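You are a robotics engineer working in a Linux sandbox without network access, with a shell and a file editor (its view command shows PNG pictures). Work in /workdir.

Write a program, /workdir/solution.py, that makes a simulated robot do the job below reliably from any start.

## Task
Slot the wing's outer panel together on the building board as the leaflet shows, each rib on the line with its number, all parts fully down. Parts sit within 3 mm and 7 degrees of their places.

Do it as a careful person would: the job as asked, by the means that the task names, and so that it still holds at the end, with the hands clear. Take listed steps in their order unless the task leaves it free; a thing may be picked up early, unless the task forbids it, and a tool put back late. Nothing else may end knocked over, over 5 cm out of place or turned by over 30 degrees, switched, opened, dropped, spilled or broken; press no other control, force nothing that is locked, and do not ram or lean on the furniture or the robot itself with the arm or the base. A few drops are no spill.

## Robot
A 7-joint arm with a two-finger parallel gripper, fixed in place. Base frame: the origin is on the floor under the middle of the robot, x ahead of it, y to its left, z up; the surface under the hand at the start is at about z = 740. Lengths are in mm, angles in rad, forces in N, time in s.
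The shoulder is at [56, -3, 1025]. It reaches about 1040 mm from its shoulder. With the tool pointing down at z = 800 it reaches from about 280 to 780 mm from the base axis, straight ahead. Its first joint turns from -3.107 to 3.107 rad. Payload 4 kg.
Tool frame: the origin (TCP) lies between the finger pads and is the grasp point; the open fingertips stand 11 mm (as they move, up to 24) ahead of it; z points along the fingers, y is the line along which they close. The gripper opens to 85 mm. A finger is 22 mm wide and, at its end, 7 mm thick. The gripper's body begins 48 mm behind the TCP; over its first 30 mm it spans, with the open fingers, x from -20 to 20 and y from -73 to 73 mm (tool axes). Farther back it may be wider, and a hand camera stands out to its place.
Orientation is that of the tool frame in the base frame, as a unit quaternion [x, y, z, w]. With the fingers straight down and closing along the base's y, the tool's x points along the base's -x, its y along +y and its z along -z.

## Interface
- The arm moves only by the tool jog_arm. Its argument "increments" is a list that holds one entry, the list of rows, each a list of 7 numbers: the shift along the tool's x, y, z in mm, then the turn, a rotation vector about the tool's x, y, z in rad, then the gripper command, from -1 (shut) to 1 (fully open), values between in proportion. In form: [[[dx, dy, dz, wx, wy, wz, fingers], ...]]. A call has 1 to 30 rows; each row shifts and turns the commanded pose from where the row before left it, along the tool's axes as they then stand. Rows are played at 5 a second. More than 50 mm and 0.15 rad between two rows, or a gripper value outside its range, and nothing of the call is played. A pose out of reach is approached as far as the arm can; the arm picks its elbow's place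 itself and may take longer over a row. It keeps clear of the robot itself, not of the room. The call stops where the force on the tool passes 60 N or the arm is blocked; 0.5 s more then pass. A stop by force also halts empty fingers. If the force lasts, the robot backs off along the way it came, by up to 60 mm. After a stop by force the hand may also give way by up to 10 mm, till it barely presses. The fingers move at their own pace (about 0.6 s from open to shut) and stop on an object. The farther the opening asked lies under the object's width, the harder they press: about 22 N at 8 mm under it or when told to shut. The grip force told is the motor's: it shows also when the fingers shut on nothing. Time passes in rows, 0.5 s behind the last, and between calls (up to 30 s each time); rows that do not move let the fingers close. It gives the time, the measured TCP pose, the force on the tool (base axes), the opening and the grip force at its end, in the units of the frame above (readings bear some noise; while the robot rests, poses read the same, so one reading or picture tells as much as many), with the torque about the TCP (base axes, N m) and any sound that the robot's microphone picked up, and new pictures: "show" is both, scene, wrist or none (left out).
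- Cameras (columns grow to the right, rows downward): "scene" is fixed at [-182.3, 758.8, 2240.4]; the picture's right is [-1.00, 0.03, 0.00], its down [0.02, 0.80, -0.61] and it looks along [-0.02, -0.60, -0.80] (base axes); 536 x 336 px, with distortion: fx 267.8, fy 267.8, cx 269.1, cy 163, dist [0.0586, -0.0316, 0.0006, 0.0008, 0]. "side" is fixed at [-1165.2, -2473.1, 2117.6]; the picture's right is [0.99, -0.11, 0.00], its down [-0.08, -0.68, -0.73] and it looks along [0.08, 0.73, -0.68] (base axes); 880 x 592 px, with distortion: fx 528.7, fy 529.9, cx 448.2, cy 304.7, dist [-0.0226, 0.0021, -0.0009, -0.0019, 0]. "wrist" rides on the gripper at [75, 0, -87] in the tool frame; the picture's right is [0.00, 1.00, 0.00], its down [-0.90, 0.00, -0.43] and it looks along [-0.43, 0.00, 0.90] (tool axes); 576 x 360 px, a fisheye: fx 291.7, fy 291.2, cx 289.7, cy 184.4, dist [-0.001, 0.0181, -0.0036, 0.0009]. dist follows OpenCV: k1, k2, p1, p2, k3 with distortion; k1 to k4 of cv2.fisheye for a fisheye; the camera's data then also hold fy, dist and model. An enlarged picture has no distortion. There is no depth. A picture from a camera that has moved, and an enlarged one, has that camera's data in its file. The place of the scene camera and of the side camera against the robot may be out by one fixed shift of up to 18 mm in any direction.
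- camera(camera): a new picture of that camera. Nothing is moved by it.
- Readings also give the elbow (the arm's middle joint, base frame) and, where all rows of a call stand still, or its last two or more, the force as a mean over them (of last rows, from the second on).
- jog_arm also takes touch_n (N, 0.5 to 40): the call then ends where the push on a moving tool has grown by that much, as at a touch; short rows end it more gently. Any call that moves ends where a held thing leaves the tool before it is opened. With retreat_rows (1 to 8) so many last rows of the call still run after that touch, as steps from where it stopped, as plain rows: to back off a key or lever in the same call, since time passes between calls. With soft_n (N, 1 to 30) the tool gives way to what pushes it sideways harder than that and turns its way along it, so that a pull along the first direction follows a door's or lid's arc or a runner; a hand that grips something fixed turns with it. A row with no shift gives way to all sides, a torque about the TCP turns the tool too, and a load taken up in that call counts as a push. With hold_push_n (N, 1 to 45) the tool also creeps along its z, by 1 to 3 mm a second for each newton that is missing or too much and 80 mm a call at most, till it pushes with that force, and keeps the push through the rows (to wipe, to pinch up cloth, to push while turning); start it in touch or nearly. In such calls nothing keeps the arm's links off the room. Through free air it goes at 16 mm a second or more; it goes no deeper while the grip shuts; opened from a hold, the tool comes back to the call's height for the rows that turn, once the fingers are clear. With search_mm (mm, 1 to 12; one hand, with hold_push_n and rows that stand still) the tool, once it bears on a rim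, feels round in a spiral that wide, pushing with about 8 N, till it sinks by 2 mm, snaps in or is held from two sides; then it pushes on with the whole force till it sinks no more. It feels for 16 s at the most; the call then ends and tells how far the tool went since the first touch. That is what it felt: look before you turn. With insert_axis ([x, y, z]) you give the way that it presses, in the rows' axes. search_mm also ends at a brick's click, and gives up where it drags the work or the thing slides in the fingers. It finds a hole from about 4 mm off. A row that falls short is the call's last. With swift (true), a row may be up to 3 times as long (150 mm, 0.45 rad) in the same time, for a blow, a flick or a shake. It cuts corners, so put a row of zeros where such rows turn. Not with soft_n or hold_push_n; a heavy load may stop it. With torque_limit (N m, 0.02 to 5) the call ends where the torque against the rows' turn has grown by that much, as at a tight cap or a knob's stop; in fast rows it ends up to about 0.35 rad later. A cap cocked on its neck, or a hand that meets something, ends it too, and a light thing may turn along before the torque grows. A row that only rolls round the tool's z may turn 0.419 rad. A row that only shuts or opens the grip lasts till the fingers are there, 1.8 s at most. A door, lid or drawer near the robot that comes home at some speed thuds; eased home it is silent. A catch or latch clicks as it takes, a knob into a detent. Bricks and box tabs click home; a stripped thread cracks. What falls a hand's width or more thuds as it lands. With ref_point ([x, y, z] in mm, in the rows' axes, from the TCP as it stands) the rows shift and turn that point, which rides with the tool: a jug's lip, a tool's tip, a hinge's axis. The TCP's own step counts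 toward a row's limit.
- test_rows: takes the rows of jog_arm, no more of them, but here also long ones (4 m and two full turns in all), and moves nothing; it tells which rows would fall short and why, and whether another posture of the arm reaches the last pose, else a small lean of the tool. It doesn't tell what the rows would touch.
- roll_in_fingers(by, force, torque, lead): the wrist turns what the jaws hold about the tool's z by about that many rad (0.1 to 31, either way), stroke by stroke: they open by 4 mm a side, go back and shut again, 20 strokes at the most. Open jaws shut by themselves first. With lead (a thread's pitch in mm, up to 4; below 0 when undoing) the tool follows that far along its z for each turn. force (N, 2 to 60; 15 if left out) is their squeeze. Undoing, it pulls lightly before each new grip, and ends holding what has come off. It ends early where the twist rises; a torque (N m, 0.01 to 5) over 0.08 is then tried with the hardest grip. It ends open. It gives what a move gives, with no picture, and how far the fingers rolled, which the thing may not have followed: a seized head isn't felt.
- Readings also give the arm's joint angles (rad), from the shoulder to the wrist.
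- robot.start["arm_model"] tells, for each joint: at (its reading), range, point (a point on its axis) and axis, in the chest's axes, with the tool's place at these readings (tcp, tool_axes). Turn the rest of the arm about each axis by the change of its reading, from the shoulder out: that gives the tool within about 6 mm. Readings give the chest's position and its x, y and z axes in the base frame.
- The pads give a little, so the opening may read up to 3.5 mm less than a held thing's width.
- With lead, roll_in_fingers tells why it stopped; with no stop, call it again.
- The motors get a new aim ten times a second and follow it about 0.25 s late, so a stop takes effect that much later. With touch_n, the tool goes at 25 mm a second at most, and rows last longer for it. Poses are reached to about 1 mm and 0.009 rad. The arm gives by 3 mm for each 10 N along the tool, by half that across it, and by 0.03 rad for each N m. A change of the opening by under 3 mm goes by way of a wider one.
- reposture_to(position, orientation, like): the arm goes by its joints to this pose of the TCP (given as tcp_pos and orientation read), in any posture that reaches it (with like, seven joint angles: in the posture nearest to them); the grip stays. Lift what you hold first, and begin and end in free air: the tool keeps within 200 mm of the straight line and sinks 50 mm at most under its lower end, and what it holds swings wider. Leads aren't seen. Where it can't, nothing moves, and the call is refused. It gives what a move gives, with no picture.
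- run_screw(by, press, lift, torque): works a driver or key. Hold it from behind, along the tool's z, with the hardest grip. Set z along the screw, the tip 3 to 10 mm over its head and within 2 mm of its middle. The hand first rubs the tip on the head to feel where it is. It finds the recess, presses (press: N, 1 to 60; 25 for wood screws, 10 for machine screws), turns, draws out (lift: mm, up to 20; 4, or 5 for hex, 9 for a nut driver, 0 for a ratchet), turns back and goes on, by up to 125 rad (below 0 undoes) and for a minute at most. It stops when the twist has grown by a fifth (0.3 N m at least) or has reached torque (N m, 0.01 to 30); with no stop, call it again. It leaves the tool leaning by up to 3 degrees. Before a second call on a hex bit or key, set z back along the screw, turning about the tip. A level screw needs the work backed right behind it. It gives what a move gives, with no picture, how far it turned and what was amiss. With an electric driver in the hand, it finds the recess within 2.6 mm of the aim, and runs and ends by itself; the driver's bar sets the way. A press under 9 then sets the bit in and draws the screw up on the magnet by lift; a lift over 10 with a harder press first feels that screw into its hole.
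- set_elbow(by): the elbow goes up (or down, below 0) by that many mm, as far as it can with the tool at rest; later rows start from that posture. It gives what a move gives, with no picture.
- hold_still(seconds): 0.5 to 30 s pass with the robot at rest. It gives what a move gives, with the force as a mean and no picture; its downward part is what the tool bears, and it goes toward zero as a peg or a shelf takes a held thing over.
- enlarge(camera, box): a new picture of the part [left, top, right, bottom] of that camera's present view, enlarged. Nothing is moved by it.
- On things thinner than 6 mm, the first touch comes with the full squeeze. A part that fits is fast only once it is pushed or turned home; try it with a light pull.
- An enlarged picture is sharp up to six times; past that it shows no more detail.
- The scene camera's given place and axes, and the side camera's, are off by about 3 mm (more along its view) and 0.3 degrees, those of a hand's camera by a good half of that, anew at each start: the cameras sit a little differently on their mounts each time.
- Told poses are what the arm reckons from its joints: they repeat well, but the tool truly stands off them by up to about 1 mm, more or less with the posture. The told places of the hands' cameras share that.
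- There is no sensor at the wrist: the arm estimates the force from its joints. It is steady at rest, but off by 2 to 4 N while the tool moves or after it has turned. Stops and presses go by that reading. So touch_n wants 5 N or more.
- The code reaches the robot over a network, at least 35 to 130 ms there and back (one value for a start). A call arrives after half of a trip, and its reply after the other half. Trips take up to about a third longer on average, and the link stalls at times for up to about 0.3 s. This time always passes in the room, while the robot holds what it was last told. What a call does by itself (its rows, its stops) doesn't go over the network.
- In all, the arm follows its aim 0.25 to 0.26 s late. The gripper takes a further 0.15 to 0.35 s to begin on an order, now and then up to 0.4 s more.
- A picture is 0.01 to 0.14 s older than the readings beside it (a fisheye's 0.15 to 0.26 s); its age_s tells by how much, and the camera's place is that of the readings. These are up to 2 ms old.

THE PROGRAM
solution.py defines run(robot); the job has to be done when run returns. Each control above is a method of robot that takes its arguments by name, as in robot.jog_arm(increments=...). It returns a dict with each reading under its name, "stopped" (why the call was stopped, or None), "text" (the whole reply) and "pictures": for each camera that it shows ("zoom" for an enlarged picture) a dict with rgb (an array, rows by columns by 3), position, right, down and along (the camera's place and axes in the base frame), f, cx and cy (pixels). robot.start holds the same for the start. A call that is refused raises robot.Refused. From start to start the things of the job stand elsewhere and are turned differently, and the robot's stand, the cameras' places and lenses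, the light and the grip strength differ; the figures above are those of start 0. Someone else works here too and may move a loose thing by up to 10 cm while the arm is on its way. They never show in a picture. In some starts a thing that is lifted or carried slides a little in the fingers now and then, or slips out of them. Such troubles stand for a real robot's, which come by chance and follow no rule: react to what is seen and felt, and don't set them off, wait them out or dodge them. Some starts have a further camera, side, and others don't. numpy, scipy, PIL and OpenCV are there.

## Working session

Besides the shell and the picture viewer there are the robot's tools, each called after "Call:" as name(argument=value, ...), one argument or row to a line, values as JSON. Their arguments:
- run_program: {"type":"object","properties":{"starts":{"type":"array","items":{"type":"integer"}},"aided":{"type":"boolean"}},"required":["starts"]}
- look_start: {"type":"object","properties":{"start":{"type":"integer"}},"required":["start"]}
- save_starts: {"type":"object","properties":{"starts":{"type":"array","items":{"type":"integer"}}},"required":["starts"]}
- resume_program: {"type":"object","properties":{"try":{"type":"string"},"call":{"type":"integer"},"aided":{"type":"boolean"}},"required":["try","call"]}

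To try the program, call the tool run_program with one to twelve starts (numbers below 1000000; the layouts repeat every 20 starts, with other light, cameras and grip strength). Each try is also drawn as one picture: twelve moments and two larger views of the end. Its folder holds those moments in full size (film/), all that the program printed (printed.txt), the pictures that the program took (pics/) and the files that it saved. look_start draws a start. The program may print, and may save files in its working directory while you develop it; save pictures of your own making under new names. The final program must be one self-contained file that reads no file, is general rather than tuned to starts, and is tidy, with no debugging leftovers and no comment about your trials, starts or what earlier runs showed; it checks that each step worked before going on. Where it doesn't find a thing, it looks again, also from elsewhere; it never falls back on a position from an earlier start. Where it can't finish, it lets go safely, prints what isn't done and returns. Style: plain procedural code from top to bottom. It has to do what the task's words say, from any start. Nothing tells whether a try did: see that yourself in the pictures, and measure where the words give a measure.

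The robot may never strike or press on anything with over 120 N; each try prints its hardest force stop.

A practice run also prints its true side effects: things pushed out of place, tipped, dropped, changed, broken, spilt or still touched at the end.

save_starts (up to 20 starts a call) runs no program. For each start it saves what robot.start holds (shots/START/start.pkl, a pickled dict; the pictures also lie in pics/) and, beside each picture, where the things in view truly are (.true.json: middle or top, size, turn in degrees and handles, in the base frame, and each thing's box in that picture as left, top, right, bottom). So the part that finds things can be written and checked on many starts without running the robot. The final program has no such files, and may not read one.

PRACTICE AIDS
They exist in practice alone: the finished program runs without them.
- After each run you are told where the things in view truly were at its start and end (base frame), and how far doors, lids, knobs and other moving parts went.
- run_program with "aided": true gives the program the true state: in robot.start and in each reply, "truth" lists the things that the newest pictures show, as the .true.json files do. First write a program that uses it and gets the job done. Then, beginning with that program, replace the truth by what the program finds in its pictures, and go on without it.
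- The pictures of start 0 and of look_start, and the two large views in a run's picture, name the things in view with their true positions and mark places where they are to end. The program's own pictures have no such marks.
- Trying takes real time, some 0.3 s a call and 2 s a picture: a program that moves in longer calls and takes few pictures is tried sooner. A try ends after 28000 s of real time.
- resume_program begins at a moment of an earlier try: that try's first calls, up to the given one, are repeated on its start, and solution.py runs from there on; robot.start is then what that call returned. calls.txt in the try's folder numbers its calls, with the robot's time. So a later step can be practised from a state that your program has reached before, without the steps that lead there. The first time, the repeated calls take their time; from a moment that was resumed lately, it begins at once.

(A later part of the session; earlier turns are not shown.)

```bash
cd /workdir && cat build.sh && wc -l src/* && cat src/a_geom.py src/b_kit.py
```

```text
#!/bin/bash
cd /workdir; cat src/[a-y]_*.py > core.py; cat src/[a-z]_*.py > solution.py
cat >> core.py <<'F'
def tw(T): return twist(T)*[1,1,1,1e3,1e3,1e3]
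def note(*a): print(*[round(float(x),2) if isinstance(x,(float,np.floating)) else x for x in a])
F
python3 -c "import core"
  155 src/a_geom.py
  107 src/b_kit.py
  136 src/c_see.py
  105 src/d_search.py
  175 src/e_arm.py
  171 src/f_find.py
  163 src/g_job.py
   43 src/z_dev.py
 1055 total
"""Dry fit of the wing's outer panel on its building board.

Every part has a small solid model. Poses come from fitting the models' edges to pictures
of the hand camera; seating is felt from the arm's height and then checked by sight.
Lengths are in mm and poses are 4 x 4 matrices. In the board's frame, which the parts share,
x runs from the root to the tip, y from the main spar to the trailing edge, and z up.
"""
import itertools
import time

import cv2
import numpy as np
from numpy.linalg import inv, norm
from scipy.optimize import least_squares, linear_sum_assignment
from scipy.spatial.transform import Rotation


# ---------------------------------------------------------------- poses

def frame(shift=(0, 0, 0), turn=(0, 0, 0)):
    pose = np.eye(4)
    pose[:3, :3] = Rotation.from_rotvec(turn).as_matrix()
    pose[:3, 3] = shift
    return pose


def twist(pose):
    """The shift and the rotation vector of a pose, as six numbers."""
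    return np.r_[pose[:3, 3], Rotation.from_matrix(pose[:3, :3]).as_rotvec()]


def moved(pose, points):
    return np.asarray(points) @ pose[:3, :3].T + pose[:3, 3]


def raised(pose, height):
    return frame((0, 0, height)) @ pose


def turn_about(point, turn):
    return frame(point, turn) @ frame(-np.asarray(point, float))


def unit(vectors):
    return vectors / np.maximum(norm(vectors, axis=-1, keepdims=True), 1e-9)


def wrapped(angle):
    return (angle + np.pi) % (2 * np.pi) - np.pi


def heading(vector):
    return np.arctan2(vector[1], vector[0])


# ---------------------------------------------------------------- solid models

CELL = 0.2  # grid on which a plate's outline is drawn


def within(solid, flat):
    """Which points of a plate's plane lie inside its outline."""
    cells = np.rint((flat - solid["corner"]) / CELL).astype(int)
    rows, columns = solid["mask"].shape
    return solid["mask"][cells[..., 1].clip(0, rows - 1), cells[..., 0].clip(0, columns - 1)] > 0


def spread(start, end, spacing, least=2):
    count = max(least, int(norm(end - start) / spacing))
    return start + (end - start) * ((np.arange(count) + 1) / (count + 1))[:, None]


def plate(outline, axis, low, high, hole=None, pose=np.eye(4), spacing=4):
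    """An outline in two axes, drawn out along the third from low to high.

    Its edge samples hold a point, a direction and the normals of the two faces that meet
    there; its skin samples hold a point and a normal.
    """
    loops = [np.array(loop, float) for loop in (outline, hole) if loop is not None]
    corner = loops[0].min(0) - 1
    mask = np.zeros(np.rint((loops[0].max(0) + 1 - corner) / CELL).astype(int)[::-1], np.uint8)
    cv2.fillPoly(mask, [np.rint((loop - corner) / CELL).astype(np.int32) for loop in loops], 1)
    axes = pose @ np.eye(4)[:, [a for a in range(3) if a != axis] + [axis, 3]]
    solid = {"mask": mask, "corner": corner, "axes": axes,
             "box": np.array([[*loops[0].min(0), low], [*loops[0].max(0), high]])}
    out = np.array([0, 0, 1.0])
    edges, skin = [], []
    for loop, sense in zip(loops, (1, -1)):
        ring = np.c_[loop, np.zeros(len(loop))]
        ways = unit(np.roll(ring, -1, 0) - ring)
        normals = np.cross(ways, out) * sense * np.sign(cv2.contourArea(loop.astype(np.float32), True))
        for i, (start, end) in enumerate(zip(ring, np.roll(ring, -1, 0))):
            for point in spread(start, end, spacing, 1 + (norm(end - start) > 2.5)):
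                edges.append((point + low * out, ways[i], normals[i], -out))
                edges.append((point + high * out, ways[i], normals[i], out))
                skin += [(p, normals[i]) for p in spread(point + low * out, point + high * out, spacing, 1)]
            edges += [(p, out, normals[i - 1], normals[i])
                      for p in spread(start + low * out, start + high * out, spacing)]
    grid = np.array(list(itertools.product(*(spread(*solid["box"][:, [a]], spacing)[:, 0] for a in (0, 1)))))
    inner = np.all([within(solid, grid + step) for step in ((1, 0), (-1, 0), (0, 1), (0, -1))], 0)
    for flat in grid[inner]:
        skin += [(np.r_[flat, low], -out), (np.r_[flat, high], out)]
    solid["edges"] = carried_samples(axes, np.array(edges))
    solid["skin"] = carried_samples(axes, np.array(skin))
    solid["corners"] = moved(axes, [[*flat, level] for flat in loops[0] for level in (low, high)])
    return solid


def carried_samples(pose, samples):
    result = samples @ pose[:3, :3].T
    result[:, 0] += pose[:3, 3]
    return result


def body(*solids):
    model = {key: np.concatenate([solid[key] for solid in solids]) for key in ("edges", "skin", "corners")}
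    model["solids"] = solids
    model["middle"] = (model["corners"].min(0) + model["corners"].max(0)) / 2
    model["size"] = np.ptp(model["corners"], axis=0)
    return model


def group(members):
    """One model made of several (model, pose) members."""
    return body(*({**solid, "axes": pose @ solid["axes"], "corners": moved(pose, solid["corners"]),
                   "edges": carried_samples(pose, solid["edges"]), "skin": carried_samples(pose, solid["skin"])}
                  for model, pose in members for solid in model["solids"]))


def oblong(left, right, low, high):
    return [(left, low), (right, low), (right, high), (left, high)]


def slot(middle, width, mouth, floor, lead=1.5):
    """The corners of a slot with a bevelled mouth, from left to right."""
    throat = mouth + np.sign(floor - mouth) * 1.3 * lead
    side = [(width / 2 + lead, mouth), (width / 2, throat), (width / 2, floor)]
    return [(middle - u, v) for u, v in side] + [(middle + u, v) for u, v in side[::-1]]


def hidden(points, eye, obstacles):
    """Which points are screened from the eye by any of the (model, pose) obstacles."""
    result = np.zeros(len(points), bool)
    for model, pose in obstacles:
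        for solid in model["solids"]:
            back = inv(pose @ solid["axes"])
            starts = moved(back, points)
            ways = moved(back, eye) - starts + 1e-9
            crossings = (solid["box"][:, None] - starts) / ways
            first, last = crossings.min(0).max(1).clip(0, 1), crossings.max(0).min(1).clip(0, 1)
            hit = np.flatnonzero((first < last) & ~result)
            steps = first[hit, None] + (last - first)[hit, None] * np.linspace(0, 1, 16) ** 1.5
            result[hit] = within(solid, starts[hit, None, :2] + steps[..., None] * ways[hit, None, :2]).any(1)
    return result


# ---------------------------------------------------------------- the kit

TABLE = 740.0
RIB_LINES = -180 + 40.0 * np.arange(10)
REAR = 62.0
LEADING = frame((0, -42.12, 0), (0, 0, 0.0347))
TRAILING = frame((0, 118.53, 0), (0, 0, -0.0898))
# A paint is a hue and its spread in degrees, and the saturation at which it fully counts.
WOOD, BROWN, RED = (37, 10, 0.22), (19, 10, 0.28), (2, 11, 0.5)
GREEN, ORANGE, BLUE = (130, 25, 0.17), (23, 11, 0.6), (226, 16, 0.34)


def spar(height):
    slots = [corner for x in RIB_LINES for corner in slot(x, 3.8, height, height / 2)]
    return body(plate([(-196, 0), (-196, height), *slots, (196, height), (196, 0)], 1, -2, 2))


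def strip(section, length):
    return body(plate(section, 0, -length / 2, length / 2))


def rib(number):
    nose, tail = -44.09 + 1.39 * number, 126.2 - 3.6 * number
    top = [(nose, 13), (0.68 * nose, 22), (0.32 * nose, 27.3), (-3.9, 28.4), (-3.4, 27.7), (-3.4, 23),
           (3.4, 23), (3.4, 27.7), (4.4, 29), *(slot(14, 3.8, 29, 19, 1) if number <= 3 else []), (20, 29)]
    top += [(21.6, 27.5), (21.6, 20.5), (50.4, 20.5), (50.4, 24)] if number in (6, 7) else [(40, 26)]
    top += [(58.2, 22.4), (59.1, 21.2), (59.1, 16.5), (64.9, 16.5), (64.9, 20.9), (tail, 9.5)]
    bottom = [(nose, 0), *slot(0, 4.8, 0, 9), *slot(REAR, 4.8, 0, 6), (tail, 0)]
    hole = [(36 + 13.6 * np.cos(a), 11 + 5.5 * np.sin(a)) for a in np.arange(12) * np.pi / 6]
    return body(plate(top + bottom[::-1], 1, -1.5, 1.5, hole))


def brace():
    slots = [corner for x in (-40, 0, 40) for corner in slot(x, 3.8, 0, 6)]
    return body(plate([(-52, 16), (-52, 0), *slots, (52, 0), (52, 16)], 1, -1.5, 1.5))


def tray():
    half = np.array([(18.1, -19), (18.1, -14), (26, -14), (26, 14), (18.1, 14), (18.1, 19)])
    return body(plate([*half, *-half], 2, 0, 3, oblong(-11.8, 11.8, -6.3, 6.3)))


def servo():
    ring = np.array([(np.cos(a), np.sin(a)) for a in np.arange(12) * np.pi / 6])
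    return body(plate(oblong(-11.5, 11.5, -6, 6), 2, 1, 26), plate(oblong(-16, 16, -6, 6), 2, 16, 18),
                plate(5.6 * ring + (5.5, 0), 2, 26, 28.5), plate(2.35 * ring + (5.5, 0), 2, 28.5, 31))


def building_board():
    """The board's red blocks, and its printed lines as ink samples."""
    blocks = []
    for line, apart, height, end, stop in ((frame(), 5.78, 8, 200.1, 28), (frame((0, REAR, 0)), 5.78, 5, 200.1, 21),
                                           (LEADING, 8.91, 4, 200.7, 7), (TRAILING, 14.9, 3, 201.4, 7)):
        places = [((x / line[0, 0], side * apart, 0), 0, height) for x in (-80, 120) for side in (-1, 1)]
        places += [((side * end, 0, 0), np.pi / 2, stop) for side in (-1, 1)]
        for place, yaw, tall in places:
            pose = line @ frame(place, (0, 0, yaw))
            blocks += [plate(oblong(-6, 6, -3.5, 3.5), 2, 0, tall, pose=pose),
                       plate(oblong(-4, 4, -1.5, 1.5), 2, tall + 3.8, tall + 4, pose=pose)]
    lines = [((0.993 * x + side, -28, 0), (0.993 * x + side, 88, 0)) for x in RIB_LINES for side in (-1.87, 1.87)]
    lines += [((-192, y, 0), (192, y, 0)) for y in (-1.43, 2.52, 59.72, 63.91)]
    ink = [(point, unit(end - start), (0, 0, 1), (0, 0, 0)) for start, end in np.array(lines)
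           for point in spread(start, end, 4)]
    return {**body(*blocks), "ink": np.array(ink)}


def hand_shape(gap):
    """The gripper in the tool's frame, a little oversize, as far as it blocks the camera's view."""
    inner, tip = gap / 2 - 0.3, finger_reach(gap) + 0.5
    finger = np.array([(inner, tip), (inner + 8, tip), (inner + 16, tip - 10), (inner + 16, tip - 40), (inner, tip - 40)])
    links = np.array([(inner + 1, tip - 42), (inner + 24, tip - 38), (70, -62), (70, -90), (4, -90), (4, -60)])
    return body(*(plate(outline * (side, 1), 0, -half, half, spacing=200)
                  for outline, half in ((finger, 12.5), (links, 20)) for side in (-1, 1)),
                plate(oblong(-45, 45, -90, -50), 0, -22, 22, spacing=200))


def finger_reach(gap):
    """How far the fingertips stand ahead of the TCP at this opening."""
    return np.interp(gap, (0, 13, 28, 43, 64, 85), (24.3, 24.7, 24.1, 22.5, 18.3, 11.3))


def kit():
    """The parts in the leaflet's order.

    A part's x runs along it and the fingers close along its y. home is its pose on the board, and
    entry the height over that from which it can meet something. grip is its thickness, and the
    x and z on it that the fingertips go to. rack names what it waits in, and bay its place there.
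    """
    def part(name, model, paint, home, entry, grip, rack, bay=0):
        return {"name": name, "model": model, "paint": paint, "home": home, "entry": entry,
                "grip": grip, "rack": rack, "bay": bay, "pose": None}

    nose = [(-4, 0), (5, 0), (5, 13), (0.7, 12), (-3, 9), (-5, 5)]
    wedge = [(-11, 0), (11, 0), (11, 3.3), (-11, 9.5)]
    top, cap = strip(oblong(-3, 3, 0, 6), 392), strip(oblong(-2.5, 2.5, 0, 4.5), 392)
    return [part("main spar", spar(18), WOOD, frame(), 35, (4, 0, 3), "strips", 0),
            part("rear spar", spar(12), WOOD, frame((0, REAR, 0)), 28, (4, 0, 2.5), "strips", 69),
            part("leading edge", strip(nose, 391), WOOD, LEADING, 14, (10, 0, 1), "strips", 45),
            part("trailing edge", strip(wedge, 391), WOOD, TRAILING, 14, (22, 0, -1), "strips", 97),
            *(part(f"rib {k + 1}", rib(k + 1), WOOD, frame((x, 0, 0), (0, 0, np.pi / 2)), 21, (3, 25, 8), "ribs")
              for k, x in enumerate(RIB_LINES)),
            part("brace", brace(), GREEN, frame((-140, 14, 13)), 19, (3, -20, 7), "brace"),
            part("servo tray", tray(), ORANGE, frame((40, 36, 20.5)), 10, (38, 0, -4), "tray"),
            part("servo", servo(), BLUE, frame((40, 36, 7.5)), 18, (12, 0, 17.5), "servo"),
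            part("top spar", top, BLUE, frame((0, 0, 23)), 12, (6, 0, -2), "strips", 124),
            part("thin spar cap", cap, BROWN, frame((0, REAR - 0.2, 16.5)), 12, (5, 0, -2), "strips", 22)]
```

```bash
cd /workdir && cat src/c_see.py src/d_search.py
```

```text
# ---------------------------------------------------------------- seeing

MOUNT = frame((75, 0, -87.1), (0, -0.4445, 0)) @ frame(turn=(0, 0, np.pi / 2))  # the hand camera on the tool


def camera_pose(picture):
    axes = np.column_stack([picture[key] for key in ("right", "down", "along")])
    return frame(picture["position"], Rotation.from_matrix(axes).as_rotvec())


def white_of(pictures):
    """The camera's colour cast, from the brighter and paler part of its pictures."""
    pixels = np.concatenate([picture["rgb"][::4, ::4].reshape(-1, 3) for picture in pictures]) + 1.0
    pixels = pixels[(pixels.max(1) < 252) & (pixels.min(1) > 0.7 * pixels.max(1))]
    pixels = pixels[pixels.sum(1) >= np.percentile(pixels.sum(1), 60)]
    return np.median(pixels / pixels.mean(1, keepdims=True), axis=0)


def make_view(picture, eye, white, screens):
    """A picture with its camera, its maps of edges, ink lines and colours, and what blocks it."""
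    rgb = cv2.GaussianBlur((picture["rgb"] / white).astype(np.float32), (0, 0), 0.8)
    level = cv2.GaussianBlur(rgb.mean(2), (0, 0), 8) + 30
    dx, dy = (cv2.Sobel(rgb, -1, *order, scale=1 / 8) / level[..., None] for order in ((1, 0), (0, 1)))
    xx, xy, yy = (dx * dx).mean(2), (dx * dy).mean(2), (dy * dy).mean(2)
    faint = max(0.008 ** 2, 5 * np.median(xx + yy))
    red = cv2.GaussianBlur(rgb[..., 0], (0, 0), max(0.7, picture["f"] / 600))
    ink = np.dstack([cv2.Sobel(red, -1, *order) / level for order in ((2, 0), (1, 1), (0, 2))])
    return {"eye": eye, "f": picture["f"], "centre": np.array([picture["cx"], picture["cy"]]),
            "size": np.array(rgb.shape[1::-1]), "screens": screens,
            "edges": np.dstack([xx, xy, yy]) / faint,
            "ink": ink / max(0.015, 5 * np.median(abs(ink))),
            "grain": np.dstack([xx - yy, 2 * xy]) / (xx + yy + 4 * faint)[..., None],
            "hsv": cv2.cvtColor(rgb + 8, cv2.COLOR_RGB2HSV)}


def likeness(view, paint):
    hue, spread_of_hue, saturation = paint
    off = ((view["hsv"][..., 0] - hue + 180) % 360 - 180) / spread_of_hue
    return np.exp(-0.5 * off ** 2) * (2 * view["hsv"][..., 1] / saturation - 1).clip(0, 1)


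def to_pixels(view, points):
    """Pixels of points that are given in the camera's frame."""
    return view["centre"] + view["f"] * points[..., :2] / np.maximum(points[..., 2:], 1)


def values_at(image, pixels, method=cv2.INTER_LINEAR):
    return cv2.remap(image, pixels.astype(np.float32), None, method)


def in_sight(samples, pose, view, obstacles):
    """Those edge or ink samples of a model that should show in the view."""
    placed = carried_samples(pose, samples)
    eye = view["eye"][:3, 3]
    facing = np.einsum("ijk,ik->ij", placed[:, 2:], unit(eye - placed[:, 0]))
    sharp = (samples[:, 2] * samples[:, 3]).sum(1) < 0.7
    pixels = to_pixels(view, moved(inv(view["eye"]), placed[:, 0]))
    shown = (facing.max(1) > 0.05) & (sharp | (facing.min(1) < 0)) & ((pixels > 4) & (pixels < view["size"] - 5)).all(1)
    clear = placed[shown, 0] + 0.4 * unit(placed[shown, 2] + placed[shown, 3])
    return samples[shown][~hidden(clear, eye, [*obstacles, *view["screens"]])]


def lines_near(samples, pose, view, kind, painted, freedom, pivot):
    """The clearest lines of the picture that run alongside each sample, as far off as the freedom allows.

    Gives rows that tell how a twist about the pivot shifts each sample, the lines' offsets,
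    both in multiples of the measuring noise, and how clear each line is, from 0 to 1.
    An edge counts for little unless the thing's paint shows just inside it.
    """
    to_camera = inv(view["eye"]) @ pose
    points = samples[:, 0]
    rays = points - inv(to_camera)[:3, 3]
    across = unit(np.cross(rays, samples[:, 1]))
    rows = np.c_[across, np.cross(points - pivot, across)]
    noise = np.hypot(0.12, 0.4 * norm(rays, axis=1, keepdims=True) / view["f"])
    steps = (2.5 * norm(rows * freedom, axis=1, keepdims=True).clip(0, 4) + 4 * noise) * np.linspace(-1, 1, 121)
    pixels = to_pixels(view, moved(to_camera, points[:, None] + steps[..., None] * across[:, None]))
    tensors = values_at(view[kind], pixels, cv2.INTER_CUBIC)
    nx, ny = unit(across @ to_camera[:2, :3].T).T
    strength = np.einsum("ijk,ik->ij", tensors, np.c_[nx * nx, 2 * nx * ny, ny * ny])
    peaks = (strength == cv2.dilate(strength, np.ones((1, 7)))) & (strength > 0.7 * (tensors[..., 0] + tensors[..., 2]))
    peaks[:, [0, -1]] = False
    clarity = peaks * (1 - 1 / np.sqrt(strength.clip(1)))
    if kind == "edges":
        inward = -np.sign(((samples[:, 2] + samples[:, 3]) * across).sum(1, keepdims=True)) * np.c_[nx, ny]
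        clarity *= (3 * values_at(painted, pixels + 2.5 * inward[:, None])).clip(0.3, 1)
    best = np.argsort(-clarity, axis=1)[:, :6]
    return rows / noise, np.take_along_axis(steps / noise, best, 1), np.take_along_axis(clarity, best, 1)


def best_twist(rows, offsets, clarity, trials, freedom, so_far):
    """Draws each trial twist to the lines nearest to it. Gives the best, and the share of samples on a line."""
    prior = np.diag((1 + len(rows) / 100) / np.square(freedom))
    telling = ((rows @ inv(rows.T @ rows + prior)) * rows).sum(1)
    telling = (telling / telling.mean()).clip(0.5, 4)
    for scale in (4, 3, 2, 2, 1.5, 1.2, 1.2):
        misses = offsets - (trials @ rows.T)[..., None]
        pulls = clarity / (1 + (misses / scale) ** 2)
        miss, pull = np.take_along_axis(misses, pulls.argmax(2)[..., None], 2)[..., 0], pulls.max(2)
        weighted = rows.T * (telling * pull / (1 + (miss / scale) ** 2))[:, None]
        drive = weighted @ miss[..., None] - ((so_far + trials) @ prior)[..., None]
        trials = trials + np.linalg.solve(weighted @ rows + prior, drive)[..., 0]
    best = np.argmax(pull @ telling - 0.7 * (so_far + trials) ** 2 @ prior.diagonal())
    return trials[best], float(np.average((abs(miss[best]) < 2) & (pull[best] > 0), weights=telling))


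def fit(thing, pose, views, obstacles, freedom, pivot=None):
    """Refines a pose on the edges in the views. Gives it with the share of the edges that agree.

    freedom is the pose's uncertainty along and about the model's axes through the pivot.
    """
    model, paints = thing["model"], [likeness(view, thing["paint"]) for view in views]
    pivot = model["middle"] if pivot is None else pivot
    start, change = pose, np.zeros(6)
    for count, width in ((150, 1.0), (20, 0.2), (1, 0.0)):
        found = []
        for (view, painted), kind in itertools.product(zip(views, paints), sorted({"edges", "ink"} & set(model))):
            samples = in_sight(model[kind], pose, view, [(model, pose), *obstacles])
            if len(samples) > 5:
                found.append(lines_near(samples, pose, view, kind, painted, width * np.array(freedom), pivot))
        if not found:
            return start, 0.0
        trials = np.random.default_rng(0).normal(size=(count, 6)) * freedom * np.linspace(0, 1.5 * width, count)[:, None]
        step, agreement = best_twist(*map(np.concatenate, zip(*found)), trials, freedom, change)
        change += step
        pose = start @ frame(change[:3]) @ turn_about(pivot, change[3:])
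    return pose, agreement


def best_fit(thing, poses, *how):
    """The best of the fits from several poses, of which the first is the likeliest."""
    fits = [fit(thing, pose, *how) for pose in poses]
    best = max(fits, key=lambda result: result[1])
    return best if best[1] > fits[0][1] + 0.05 else fits[0]


def thinned(samples, count):
    return samples[np.random.default_rng(0).permutation(len(samples))[:count]]


def top_marks(model, pose, count):
    """What a model shows from above: points on it, points just off it, and edges with their weights."""
    skin, edges = (carried_samples(pose, model[key]) for key in ("skin", "edges"))
    above, itself = pose[:3, 3] + (0, 0, 1e4), [(model, pose)]
    skin = thinned(skin[skin[:, 1, 2] > 0.5], 3 * count)
    on = skin[~hidden(skin[:, 0] + 0.5 * skin[:, 1], above, itself), 0][:count]
    edges = edges[(edges[:, 2:, 2].max(1) > 0.5) & (edges[:, 2:, 2].min(1) < 0.5)]
    edges = edges[~hidden(edges[:, 0] + 0.5 * (edges[:, 2] + edges[:, 3]), above, itself)]
    lengthwise = abs(edges[:, 1] @ pose[:3, 0]) > 0.5
    kinds = [thinned(edges[lengthwise], count), thinned(edges[~lengthwise], count // 2)]
    weights = np.concatenate([np.full(len(kind), share / len(kind)) for kind, share in zip(kinds, (0.6, 0.4))])
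    edges = np.concatenate(kinds)
    off = edges[:, 0] + 3 * unit((edges[:, 2] + edges[:, 3]) * (1, 1, 0))
    return on, thinned(off[~hidden(off - (0, 0, 30), above, itself)], count // 2), edges, weights


def clue_map(view, paint, others):
    """Channels: how much of the paint shows, the grain of the edges (two), and what isn't taken by others."""
    free = np.ones(view["size"][::-1], np.float32)
    for model, pose in [*view["screens"], *others]:
        for solid in model["solids"]:
            corners = to_pixels(view, moved(inv(view["eye"]) @ pose, solid["corners"]))
            hull = cv2.convexHull(corners.clip(-2e4, 2e4).round().astype(np.int32))
            cv2.polylines(cv2.fillConvexPoly(free, hull, 0), [hull], True, 0, 3)
    return np.dstack([likeness(view, paint), view["grain"], free]) * free[..., None]


def ratings(marks, places, views, maps):
    """How well the marks suit the views when they are shifted and turned by each (x, y, yaw)."""
    on, off, edges, weights = marks
    points = np.concatenate([on, off, edges[:, 0], edges[:, 0] + edges[:, 1]]).astype(np.float32)
    cuts = np.cumsum([len(on), len(off), len(edges)])
    result = []
    for batch in np.array_split(places.astype(np.float32), len(places) // 4000 + 1):
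        flat = (points[:, 0] + 1j * points[:, 1]) * np.exp(1j * batch[:, 2:]) + batch[:, :1] + 1j * batch[:, 1:2]
        world = np.dstack([flat.real, flat.imag, np.broadcast_to(points[:, 2], flat.shape)])
        paint, grain, seen = 0, 0, 0
        for view, clues in zip(views, maps):
            pixels = to_pixels(view, moved(inv(view["eye"]).astype(np.float32), world))
            found = values_at(clues, pixels[:, :cuts[2]])
            ax, ay = np.moveaxis(pixels[:, cuts[2]:] - pixels[:, cuts[1]:cuts[2]], -1, 0)
            across = (ay * ay - ax * ax) * found[:, cuts[1]:, 1] - 2 * ax * ay * found[:, cuts[1]:, 2]
            paint, grain, seen = paint + found[..., 0], grain + across / (ax * ax + ay * ay + 1e-9), seen + found[..., 3]
        paint, grain, seen = paint / seen.clip(1), grain / seen[:, cuts[1]:].clip(1), seen.clip(0, 1)
        colour = paint[:, :cuts[0]].mean(1) - 0.4 * paint[:, cuts[0]:cuts[1]].mean(1)
        shown = seen.mean(1).clip(0.75)
        result.append(colour.clip(0) / shown * (0.3 + grain @ weights / shown))
    return np.concatenate(result)


def leaders(places, scores, apart, lever, count):
    """The best places that are not too like one another."""
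    order = np.argsort(-scores)
    cells = np.rint(places[order] * (1, 1, lever) / apart)
    return order[np.sort(np.unique(cells, axis=0, return_index=True)[1])[:count]]


def search(thing, pose, views, others=(), shift=None, turn=np.pi):
    """Slides and turns a thing, level, to where the views show it best. Gives the pose and its rating.

    With a shift it stays that near to the pose; without, it is tried wherever its paint shows.
    """
    model, random = thing["model"], np.random.default_rng(0)
    middle = moved(pose, model["middle"])
    centred = frame(-middle * (1, 1, 0)) @ pose
    lever = norm(model["size"]) / 3
    marks = top_marks(model, centred, 24)
    clues = [clue_map(view, thing["paint"], others) for view in views]
    if shift is None:
        spots = np.concatenate([painted_spots(view, clue, marks[0][:, 2].mean()) for view, clue in zip(views, clues)])
        spots = spots[abs(spots) < 950]
        if len(spots) == 0:
            return pose, 0.0
        yaws = random.uniform(-turn, turn, 40000)
        flat = random.choice(spots, len(yaws)) - random.choice(marks[0] @ (1, 1j, 0), len(yaws)) * np.exp(1j * yaws)
        places, steps = np.c_[flat.real, flat.imag, yaws], (3, 3, 2, 2, 1, 1, 0.5, 0.3)
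    else:
        places = (*middle[:2], 0) + random.uniform(-1, 1, (3000, 3)) * (shift, shift, turn)
        steps = [step for step in (3, 2, 1, 0.5, 0.3, 0.2) if step < max(0.6, shift / 5)]
    for step in steps:
        maps = [cv2.GaussianBlur(clue, (0, 0), 0.1 + 0.5 * step * view["f"] / (view["eye"][2, 3] - middle[2]))
                for view, clue in zip(views, clues)]
        scores = ratings(marks, places, views, maps)
        best = leaders(places, scores, 4 * step, lever, 40 if step > 0.5 else 12)
        (x, y, yaw), score = places[best[0]], scores[best[0]]
        jumps = random.standard_t(1.5, (40, len(best), 3)).clip(-15, 15) * (step, step, step / lever) / 2
        ways = np.exp(1j * (yaw + heading(pose[:3, 0]))) * np.array([1, 1j])
        slides = np.outer(np.arange(-(shift or 90), shift or 90, step), ways).ravel()
        places = np.concatenate([places[best], *(places[best] + jumps),
                                 (x, y, yaw) + np.c_[slides.real, slides.imag, np.zeros(len(slides))]])
        marks = top_marks(model, centred, 80) if len(marks[0]) <= 24 else marks
    return frame((x, y, 0), (0, 0, yaw)) @ centred, float(score)


def painted_spots(view, clues, height):
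    """Where a paint shows, taken to be at this height, as complex numbers x + iy."""
    rows, columns = np.nonzero(clues[..., 0] > 0.5)
    rays = np.c_[(np.c_[columns, rows] - view["centre"]) / view["f"], np.ones(len(rows))] @ view["eye"][:3, :3].T
    return (view["eye"][:3, 3] + rays * (height - view["eye"][2, 3]) / rays[:, 2:]) @ (1, 1j, 0)
```

```bash
cd /workdir && cat src/e_arm.py src/f_find.py
```

```text
# ---------------------------------------------------------------- moving

SHOULDER = np.array([60.0, 0.0, 1025.0])
WRIST = (0, 0, -309.5)  # in the tool's frame
UPPER_ARM, FOREARM = 420.8, 314.3
STRETCH = (258, 724)  # least and most distance from the shoulder to the wrist
LEAST_BEND = 0.35  # a straighter wrist may flip over


def upright(position, yaw, pitch=0.0):
    """The tool pointing down, with its camera side towards yaw; pitch swings the fingers that way."""
    return frame(position, (0, 0, yaw)) @ frame(turn=(np.pi, 0, 0)) @ frame(turn=(0, pitch, 0))


def to_polar(pose):
    offset, yaw = pose[:3, 3] - SHOULDER, heading(pose[:3, 0])
    lean = twist(inv(upright(offset, yaw)) @ pose)[3:]
    return np.r_[norm(offset[:2]), heading(offset), offset[2], wrapped(yaw - heading(offset)), lean]


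def from_polar(radius, azimuth, height, yaw, *lean):
    position = SHOULDER + (radius * np.cos(azimuth), radius * np.sin(azimuth), height)
    return upright(position, azimuth + yaw) @ frame(turn=lean)


def overreach(pose):
    """By how much a pose of the tool puts the wrist too far from the shoulder, or (below 0) too near."""
    arm = moved(pose, WRIST) - SHOULDER
    stretch = np.clip(norm(arm), *STRETCH)
    slope = np.arccos((stretch ** 2 + FOREARM ** 2 - UPPER_ARM ** 2) / (2 * stretch * FOREARM)) - np.arcsin(unit(arm)[2])
    bend = np.arccos(pose[:2, 2] @ unit(arm[:2])) - slope
    return norm(arm) - stretch + 200 * min(0, bend - LEAST_BEND)


def lean_to_reach(pose, pivot):
    """The least turn about the pivot that brings a pose of the tool within the arm's reach."""
    axis = unit(np.cross(pose[:3, 3] - SHOULDER, (0, 0, 1))) * np.sign(overreach(pose))
    for angle in np.arange(0, 0.7, 0.005):
        if overreach(turn_about(pivot, angle * axis) @ pose) == 0:
            break
    return turn_about(pivot, angle * axis)


def reachable(pose):
    return lean_to_reach(pose, pose[:3, 3]) @ pose


def take_reading(cell, reading):
    cell["reading"] = reading
    cell["tool"] = frame(reading["tcp_pos"], Rotation.from_quat(reading["orientation"]).as_rotvec())


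def track_aim(cell):
    """Corrects the pose that the arm is believed to aim at, by recursive least squares on the readings.

    Rows are relative, so a small error in that pose's orientation would grow with the distance gone.
    Gives False if the reading is too far off to be such an error.
    """
    rows, noise = np.eye(6), np.diag(np.repeat((0.5, 0.004), 3) ** 2)
    rows[:3, 3:] = np.cross(np.eye(3), cell["aim"][:3, 3]).T
    error = np.r_[(cell["tool"] - cell["aim"])[:3, 3], twist(cell["tool"] @ inv(cell["aim"]))[3:]]
    cell["evidence"] = 0.9 * cell["evidence"] + rows.T @ inv(noise) @ rows
    step = np.linalg.solve(cell["evidence"], rows.T @ inv(noise) @ error)
    cell["aim"] = frame(step[:3], step[3:]) @ cell["aim"]
    return error @ inv(noise) @ (error - rows @ step) < 50


def reset_aim(cell):
    cell["aim"], cell["evidence"] = cell["tool"], np.zeros((6, 6))
    track_aim(cell)


def play(cell, poses, gap=None, rest=0, **options):
    """Takes the tool through the poses, one a row, with the fingers set to this gap. True if it got there."""
    cell["gap"] = cell["gap"] if gap is None else gap
    poses = [cell["aim"], *poses]
    poses += poses[-1:] * rest
    rows = [[*twist(inv(a) @ b).tolist(), min(1.0, cell["gap"] / 42.5 - 1)] for a, b in zip(poses, poses[1:])]
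    for first in range(0, len(rows), 30):
        take_reading(cell, cell["robot"].jog_arm(increments=[rows[first:first + 30]], **options))
        if cell["reading"]["stopped"]:
            break
    cell["aim"] = poses[-1]
    arrived = not cell["reading"]["stopped"] and norm((cell["tool"] - cell["aim"])[:3, 3]) < 10
    if arrived and norm((poses[-1] - poses[0])[:3, 3]) > 15:
        arrived = track_aim(cell)
    if not arrived:
        note("SHORT", tw(inv(cell["aim"]) @ cell["tool"]))
        reset_aim(cell)
    return arrived


def move(cell, *targets, pace=40, **options):
    """Goes through the targets in arcs round the robot, at pace mm a row."""
    poses = []
    for start, end in itertools.pairwise(map(to_polar, [cell["aim"], *targets])):
        change = end - start
        length = norm(change[:3] * (1, max(start[0], end[0]), 1))
        count = int(max(length / pace, (abs(change[1] + change[3]) + norm(change[4:])) / 0.14)) + 1
        poses += [from_polar(*place) for place in np.linspace(start, end, count + 1)[1:]]
    return play(cell, poses, **options)


def go_high(cell, target, gap=None):
    """Goes to the target without passing lower than a safe height on the way."""
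    safe = TABLE + 105
    ends = [reachable(raised(pose, safe - pose[2, 3])) for pose in (cell["aim"], target) if pose[2, 3] < safe]
    return move(cell, *ends, target, gap=gap, rest=1)


def tidy_posture(cell, limit=0.8):
    """Brings the elbow back over the line from the shoulder to the hand, if it has wandered off."""
    joints, azimuth = cell["reading"]["joint angles"], float(to_polar(cell["aim"])[1])
    if abs(joints[2]) < limit and joints[5] > 0:
        return
    pose = from_polar(480, azimuth, TABLE + 220 - SHOULDER[2], 0, 0, 0, 0)
    go_high(cell, pose)
    try:
        take_reading(cell, cell["robot"].reposture_to(
            position=pose[:3, 3].tolist(), orientation=Rotation.from_matrix(pose[:3, :3]).as_quat().tolist(),
            like=[azimuth, 0.48, 0, 1.52, 0, 1.14, 0]))
        reset_aim(cell)
    except cell["robot"].Refused:
        note("refused")


# ---------------------------------------------------------------- looking

def photograph(cell, points=None, margin=12):
    """An enlarged picture from the hand camera that holds the points, or the widest useful one."""
    lens = cell["robot"].start["pictures"]["wrist"]
    size, centre = np.array(lens["rgb"].shape[1::-1]), np.array([lens["cx"], lens["cy"]])
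    low, high = centre - 200, centre + 200
    if points is not None:
        rays = moved(inv(cell["tool"] @ MOUNT), points)
        pixels = centre + lens["f"] * unit(rays[:, :2]) * np.arccos(unit(rays)[:, 2:])
        low, high = pixels.min(0) - margin, pixels.max(0) + margin
    low = low.clip((centre - 220).clip(0), size - 60)
    box = np.r_[low, high.clip(low + 60, np.minimum(centre + 220, size))]
    time.sleep(0.6)  # a picture is older than its readings, so the arm must have been at rest a while
    return cell["robot"].enlarge(camera="wrist", box=box.astype(int).tolist())["pictures"]["zoom"]


def view_of(cell, picture):
    tool = camera_pose(picture) @ inv(MOUNT)
    hand = (hand_shape(cell["reading"]["finger_gap"]), tool)
    return {**make_view(picture, tool @ MOUNT @ cell["lens error"], cell["white"], [hand]), "tool": tool}


def vantage(point, yaw, distance, pitch=0.0, aside=0.0):
    """A pose of the tool from which the camera sees the point just over the fingers."""
    pose = upright((0, 0, 0), yaw, pitch)
    pose[:3, 3] = point - moved(pose @ MOUNT, distance * unit(np.array([aside, -0.12, 1])))
    return lean_to_reach(pose, point) @ pose


def outward(axes, point):
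    """The heading of whichever of these axes, either way round, points most nearly away from the robot."""
    return heading(max([*axes, *-np.array(axes)], key=lambda axis: axis[:2] @ (point - SHOULDER)[:2]))


def inspect(cell, model, pose):
    """Goes where the whole of a thing shows from close by, and takes a view of it."""
    middle, length = moved(pose, model["middle"]), model["size"][0]
    yaw = outward([pose[:3, int(length > 250)]], middle)
    go_high(cell, vantage(middle, yaw, min(250, 150 + 0.4 * length), 0.1, 0.3 * (100 < length < 250)), gap=0)
    return view_of(cell, photograph(cell, moved(pose, model["corners"]), 25))


def overview(cell, point, corners=None):
    """A view from high above a point, with the fingers out of the way unless they hold something."""
    go_high(cell, vantage(point, heading(point - SHOULDER), 400, 0.35), gap=None if cell["load"] else 85)
    return view_of(cell, photograph(cell, corners, 35))


# ---------------------------------------------------------------- finding things

# Freedoms of a fit: along and about a model's x, y and z.
ON_ITS_BASE = (3, 3, 0.7, 0.0005, 0.0005, 0.03)
IN_ITS_RACK = (1.5, 1, 0.5, 0.01, 0.002, 0.02)
SET_DOWN = (1.5, 1, 2, 0.02, 0.02, 0.01)
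IN_THE_HAND = (2.5, 0.3, 1, 0.01, 0.01, 0.005)
UNCALIBRATED = (2, 2, 3, 0.01, 0.01, 0.01)
CALIBRATED = (0.5, 0.5, 0.3, 0.001, 0.001, 0.002)
FANS = ((440, 0.0), (360, 0.3), (500, -0.3))  # radius and turn of each survey of the table
RACK_HEIGHTS = {"strips": 12, "ribs": 6, "brace": 4, "tray": 14, "servo": 0}


def shapes(cell, but=()):
    """The models and poses of all things whose places are known."""
    return [(thing["model"], thing["pose"]) for thing in [cell["board"], *cell["parts"]]
            if thing["pose"] is not None and not any(thing is other for other in but)]


def contents(cell, rack):
    return [thing for thing in [cell["board"], *cell["parts"]] if thing["rack"] == rack]


def survey(cell, radius, turn):
    """Views from above in a fan over the table."""
    azimuths = np.radians([-35, 0, 35, 70]) + turn
    pictures = []
    for azimuth in azimuths[::-1] if to_polar(cell["aim"])[1] > azimuths.mean() else azimuths:
        go_high(cell, from_polar(radius, azimuth, TABLE + 370 - SHOULDER[2], 0, 0, 0.4, 0), gap=85)
        pictures.append(photograph(cell))
    cell.setdefault("white", white_of(pictures))
    return [view_of(cell, picture) for picture in pictures]


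def find_board(cell, views):
    """Finds the board's exact pose, and how the camera sits on the hand, from views all round it."""
    board, pairs = cell["board"], []
    guess, rating = search(board, frame((0, 0, TABLE + 14)), views)
    note("board", rating)
    if rating < 0.1:
        return
    for x, yaw, pitch, distance in ((-60, 1.5, 0, 170), (-70, 0, 0, 170), (20, 0, 0.5, 220),
                                    (110, 0, 0, 170), (100, -1.5, 0, 170), (20, -1.5, 0.5, 200)):
        go_high(cell, vantage(moved(guess, (x, 20, 0)), heading(guess[:3, 1]) + yaw, distance, pitch))
        view = view_of(cell, photograph(cell))
        pose, _ = search(board, guess, [view], shift=6, turn=0.02)
        pose, agreement = fit(board, pose, [view], [], UNCALIBRATED)
        if agreement > 0.4:
            pairs.append((view["eye"], inv(view["eye"]) @ pose))
    if len(pairs) < 4:
        return

    def mismatch(values):
        error, pose = frame(values[:3], values[3:6]), guess @ frame(values[6:9], values[9:])
        gaps = [twist(inv(pose) @ eye @ error @ seen) / (0.3, 0.3, 0.4, 0.0015, 0.0015, 0.001) for eye, seen in pairs]
        return np.r_[np.ravel(gaps), values[:6] / (1.5, 1.5, 2.5, 0.003, 0.003, 0.003), pose[2, :2] / 0.001]

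    values = least_squares(mismatch, np.zeros(12), loss="soft_l1", x_scale="jac").x
    note("lens", len(pairs), values * np.tile([1, 1, 1, 1e3, 1e3, 1e3], 2), abs(mismatch(values)).max())
    cell["lens error"] = frame(values[:3], values[3:6])
    board["pose"] = guess @ frame(values[6:9], values[9:])


def locate(cell, thing, pose, views, others, turn=np.pi):
    """Finds a thing in the views, then makes sure of it from right above. Gives its pose and that view."""
    model, ruled_out = thing["model"], []
    for _ in range(3):
        guess, rating = search(thing, pose, views, [*others, *ruled_out], turn=turn)
        if rating < 0.1:
            break
        view = overview(cell, moved(guess, model["middle"]), moved(guess, model["corners"]))
        found, rating = search(thing, pose, [view], others, turn=turn)
        found, agreement = fit(thing, found, [view], [], ON_ITS_BASE)
        note("locate", thing.get("name"), twist(found), rating, agreement)
        if rating > 0.25 and agreement > 0.35:
            return found, view
        ruled_out.append((model, guess))
    return None, None


def find_ribs(cell, views):
    """Finds the rack of ribs and tells them apart by their lengths."""
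    ribs = contents(cell, "ribs")
    bays = [frame((0, 28 * (k - 4.5), 0)) for k in range(-1, 11)]
    rack = {"model": group((ribs[7]["model"], bay) for bay in bays[1:-1]), "paint": WOOD}
    pose, view = locate(cell, rack, frame((0, 0, TABLE + RACK_HEIGHTS["ribs"])), views, shapes(cell))
    if pose is None:
        return
    clues = cv2.GaussianBlur(clue_map(view, WOOD, []), (0, 0), 1.0)
    options = []
    for turned in (pose, pose @ turn_about(rack["model"]["middle"], (0, 0, np.pi))):
        slides = np.arange(-24, 24, 0.6)
        places = np.array([[*turned[:2, :2] @ (slide, bay[1, 3] + side), 0]
                           for slide in slides for bay in bays for side in (-0.6, 0, 0.6)])
        table = np.array([ratings(top_marks(part["model"], turned, 200), places, [view], [clues]) for part in ribs])
        for slide, scores in zip(slides, table.reshape(10, len(slides), len(bays), 3).max(3).swapaxes(0, 1)):
            pairing = linear_sum_assignment(scores, maximize=True)
            options.append((scores[pairing].mean(), turned @ frame((slide, 0, 0)), pairing[1]))
    _, pose, order = max(options, key=lambda option: option[0])
    for part, k in zip(ribs, order):
        part["pose"] = pose @ bays[k]


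def find_rack(cell, rack, views):
    parts = contents(cell, rack)
    paint = parts[0]["paint"]
    model = group((part["model"], frame((0, part["bay"], 0))) for part in parts if part["paint"] == paint)
    pose, _ = locate(cell, {"model": model, "paint": paint}, frame((0, 0, TABLE + RACK_HEIGHTS[rack])), views, shapes(cell))
    if pose is not None:
        for part in parts:
            part["pose"] = pose @ frame((0, part["bay"], 0))


def take_stock(cell):
    """Finds the board and all the parts, surveying the table anew while any is missing."""
    for fan in FANS:
        views = survey(cell, *fan)
        if cell["board"]["pose"] is None:
            find_board(cell, views)
        for rack in RACK_HEIGHTS:
            if cell["board"]["pose"] is None or contents(cell, rack)[0]["pose"] is not None:
                continue
            if rack == "ribs":
                find_ribs(cell, views)
            else:
                find_rack(cell, rack, views)
        if all(part["pose"] is not None for part in cell["parts"]):
            return True
    return False


def follow(cell, thing, views):
    """Finds again a rack, or the board, that has been moved with all that is in it."""
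    mates, back = contents(cell, thing["rack"]), inv(thing["pose"])
    model = group((mate["model"], back @ mate["pose"]) for mate in mates if mate["paint"] == thing["paint"])
    pose, _ = locate(cell, {"model": model, "paint": thing["paint"]}, thing["pose"], views, shapes(cell, mates),
                     turn=1.2 if model["size"][0] > 250 else np.pi)
    for mate in mates if pose is not None else []:
        mate["pose"] = pose @ back @ mate["pose"]
    return pose is not None


def examine(cell, part):
    """Looks closely at where a part should be and, if it is there, takes its exact pose."""
    waiting = part["rack"] in RACK_HEIGHTS
    view = inspect(cell, part["model"], part["pose"], slanting=not waiting)
    nearby, rating = search(part, part["pose"], [view], shift=8, turn=0.03)
    fits = [fit(part, start, [view], shapes(cell, [part]), IN_ITS_RACK if waiting else SET_DOWN)
            for start in (part["pose"], nearby)]
    pose, agreement = fits[fits[1][1] > fits[0][1] + 0.05]
    note("see" if waiting else "check", part["name"], tw(inv(part["pose"]) @ pose), rating, fits[0][1], fits[1][1], cell["reading"]["time"])
    if rating < 0.25 or agreement < 0.45:
        return False
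    part["pose"] = pose
    return True


def find(cell, part):
    """Makes sure of where a part is, looking ever more widely if it isn't where it was left."""
    if examine(cell, part):
        return True
    trouble(cell, part, "not there")
    if part["rack"] not in RACK_HEIGHTS:
        return False
    for fan in (None, *FANS):
        views = survey(cell, *fan) if fan else [overview(cell, moved(part["pose"], part["model"]["middle"]))]
        if follow(cell, part, views) and examine(cell, part):
            return True
    return False
```

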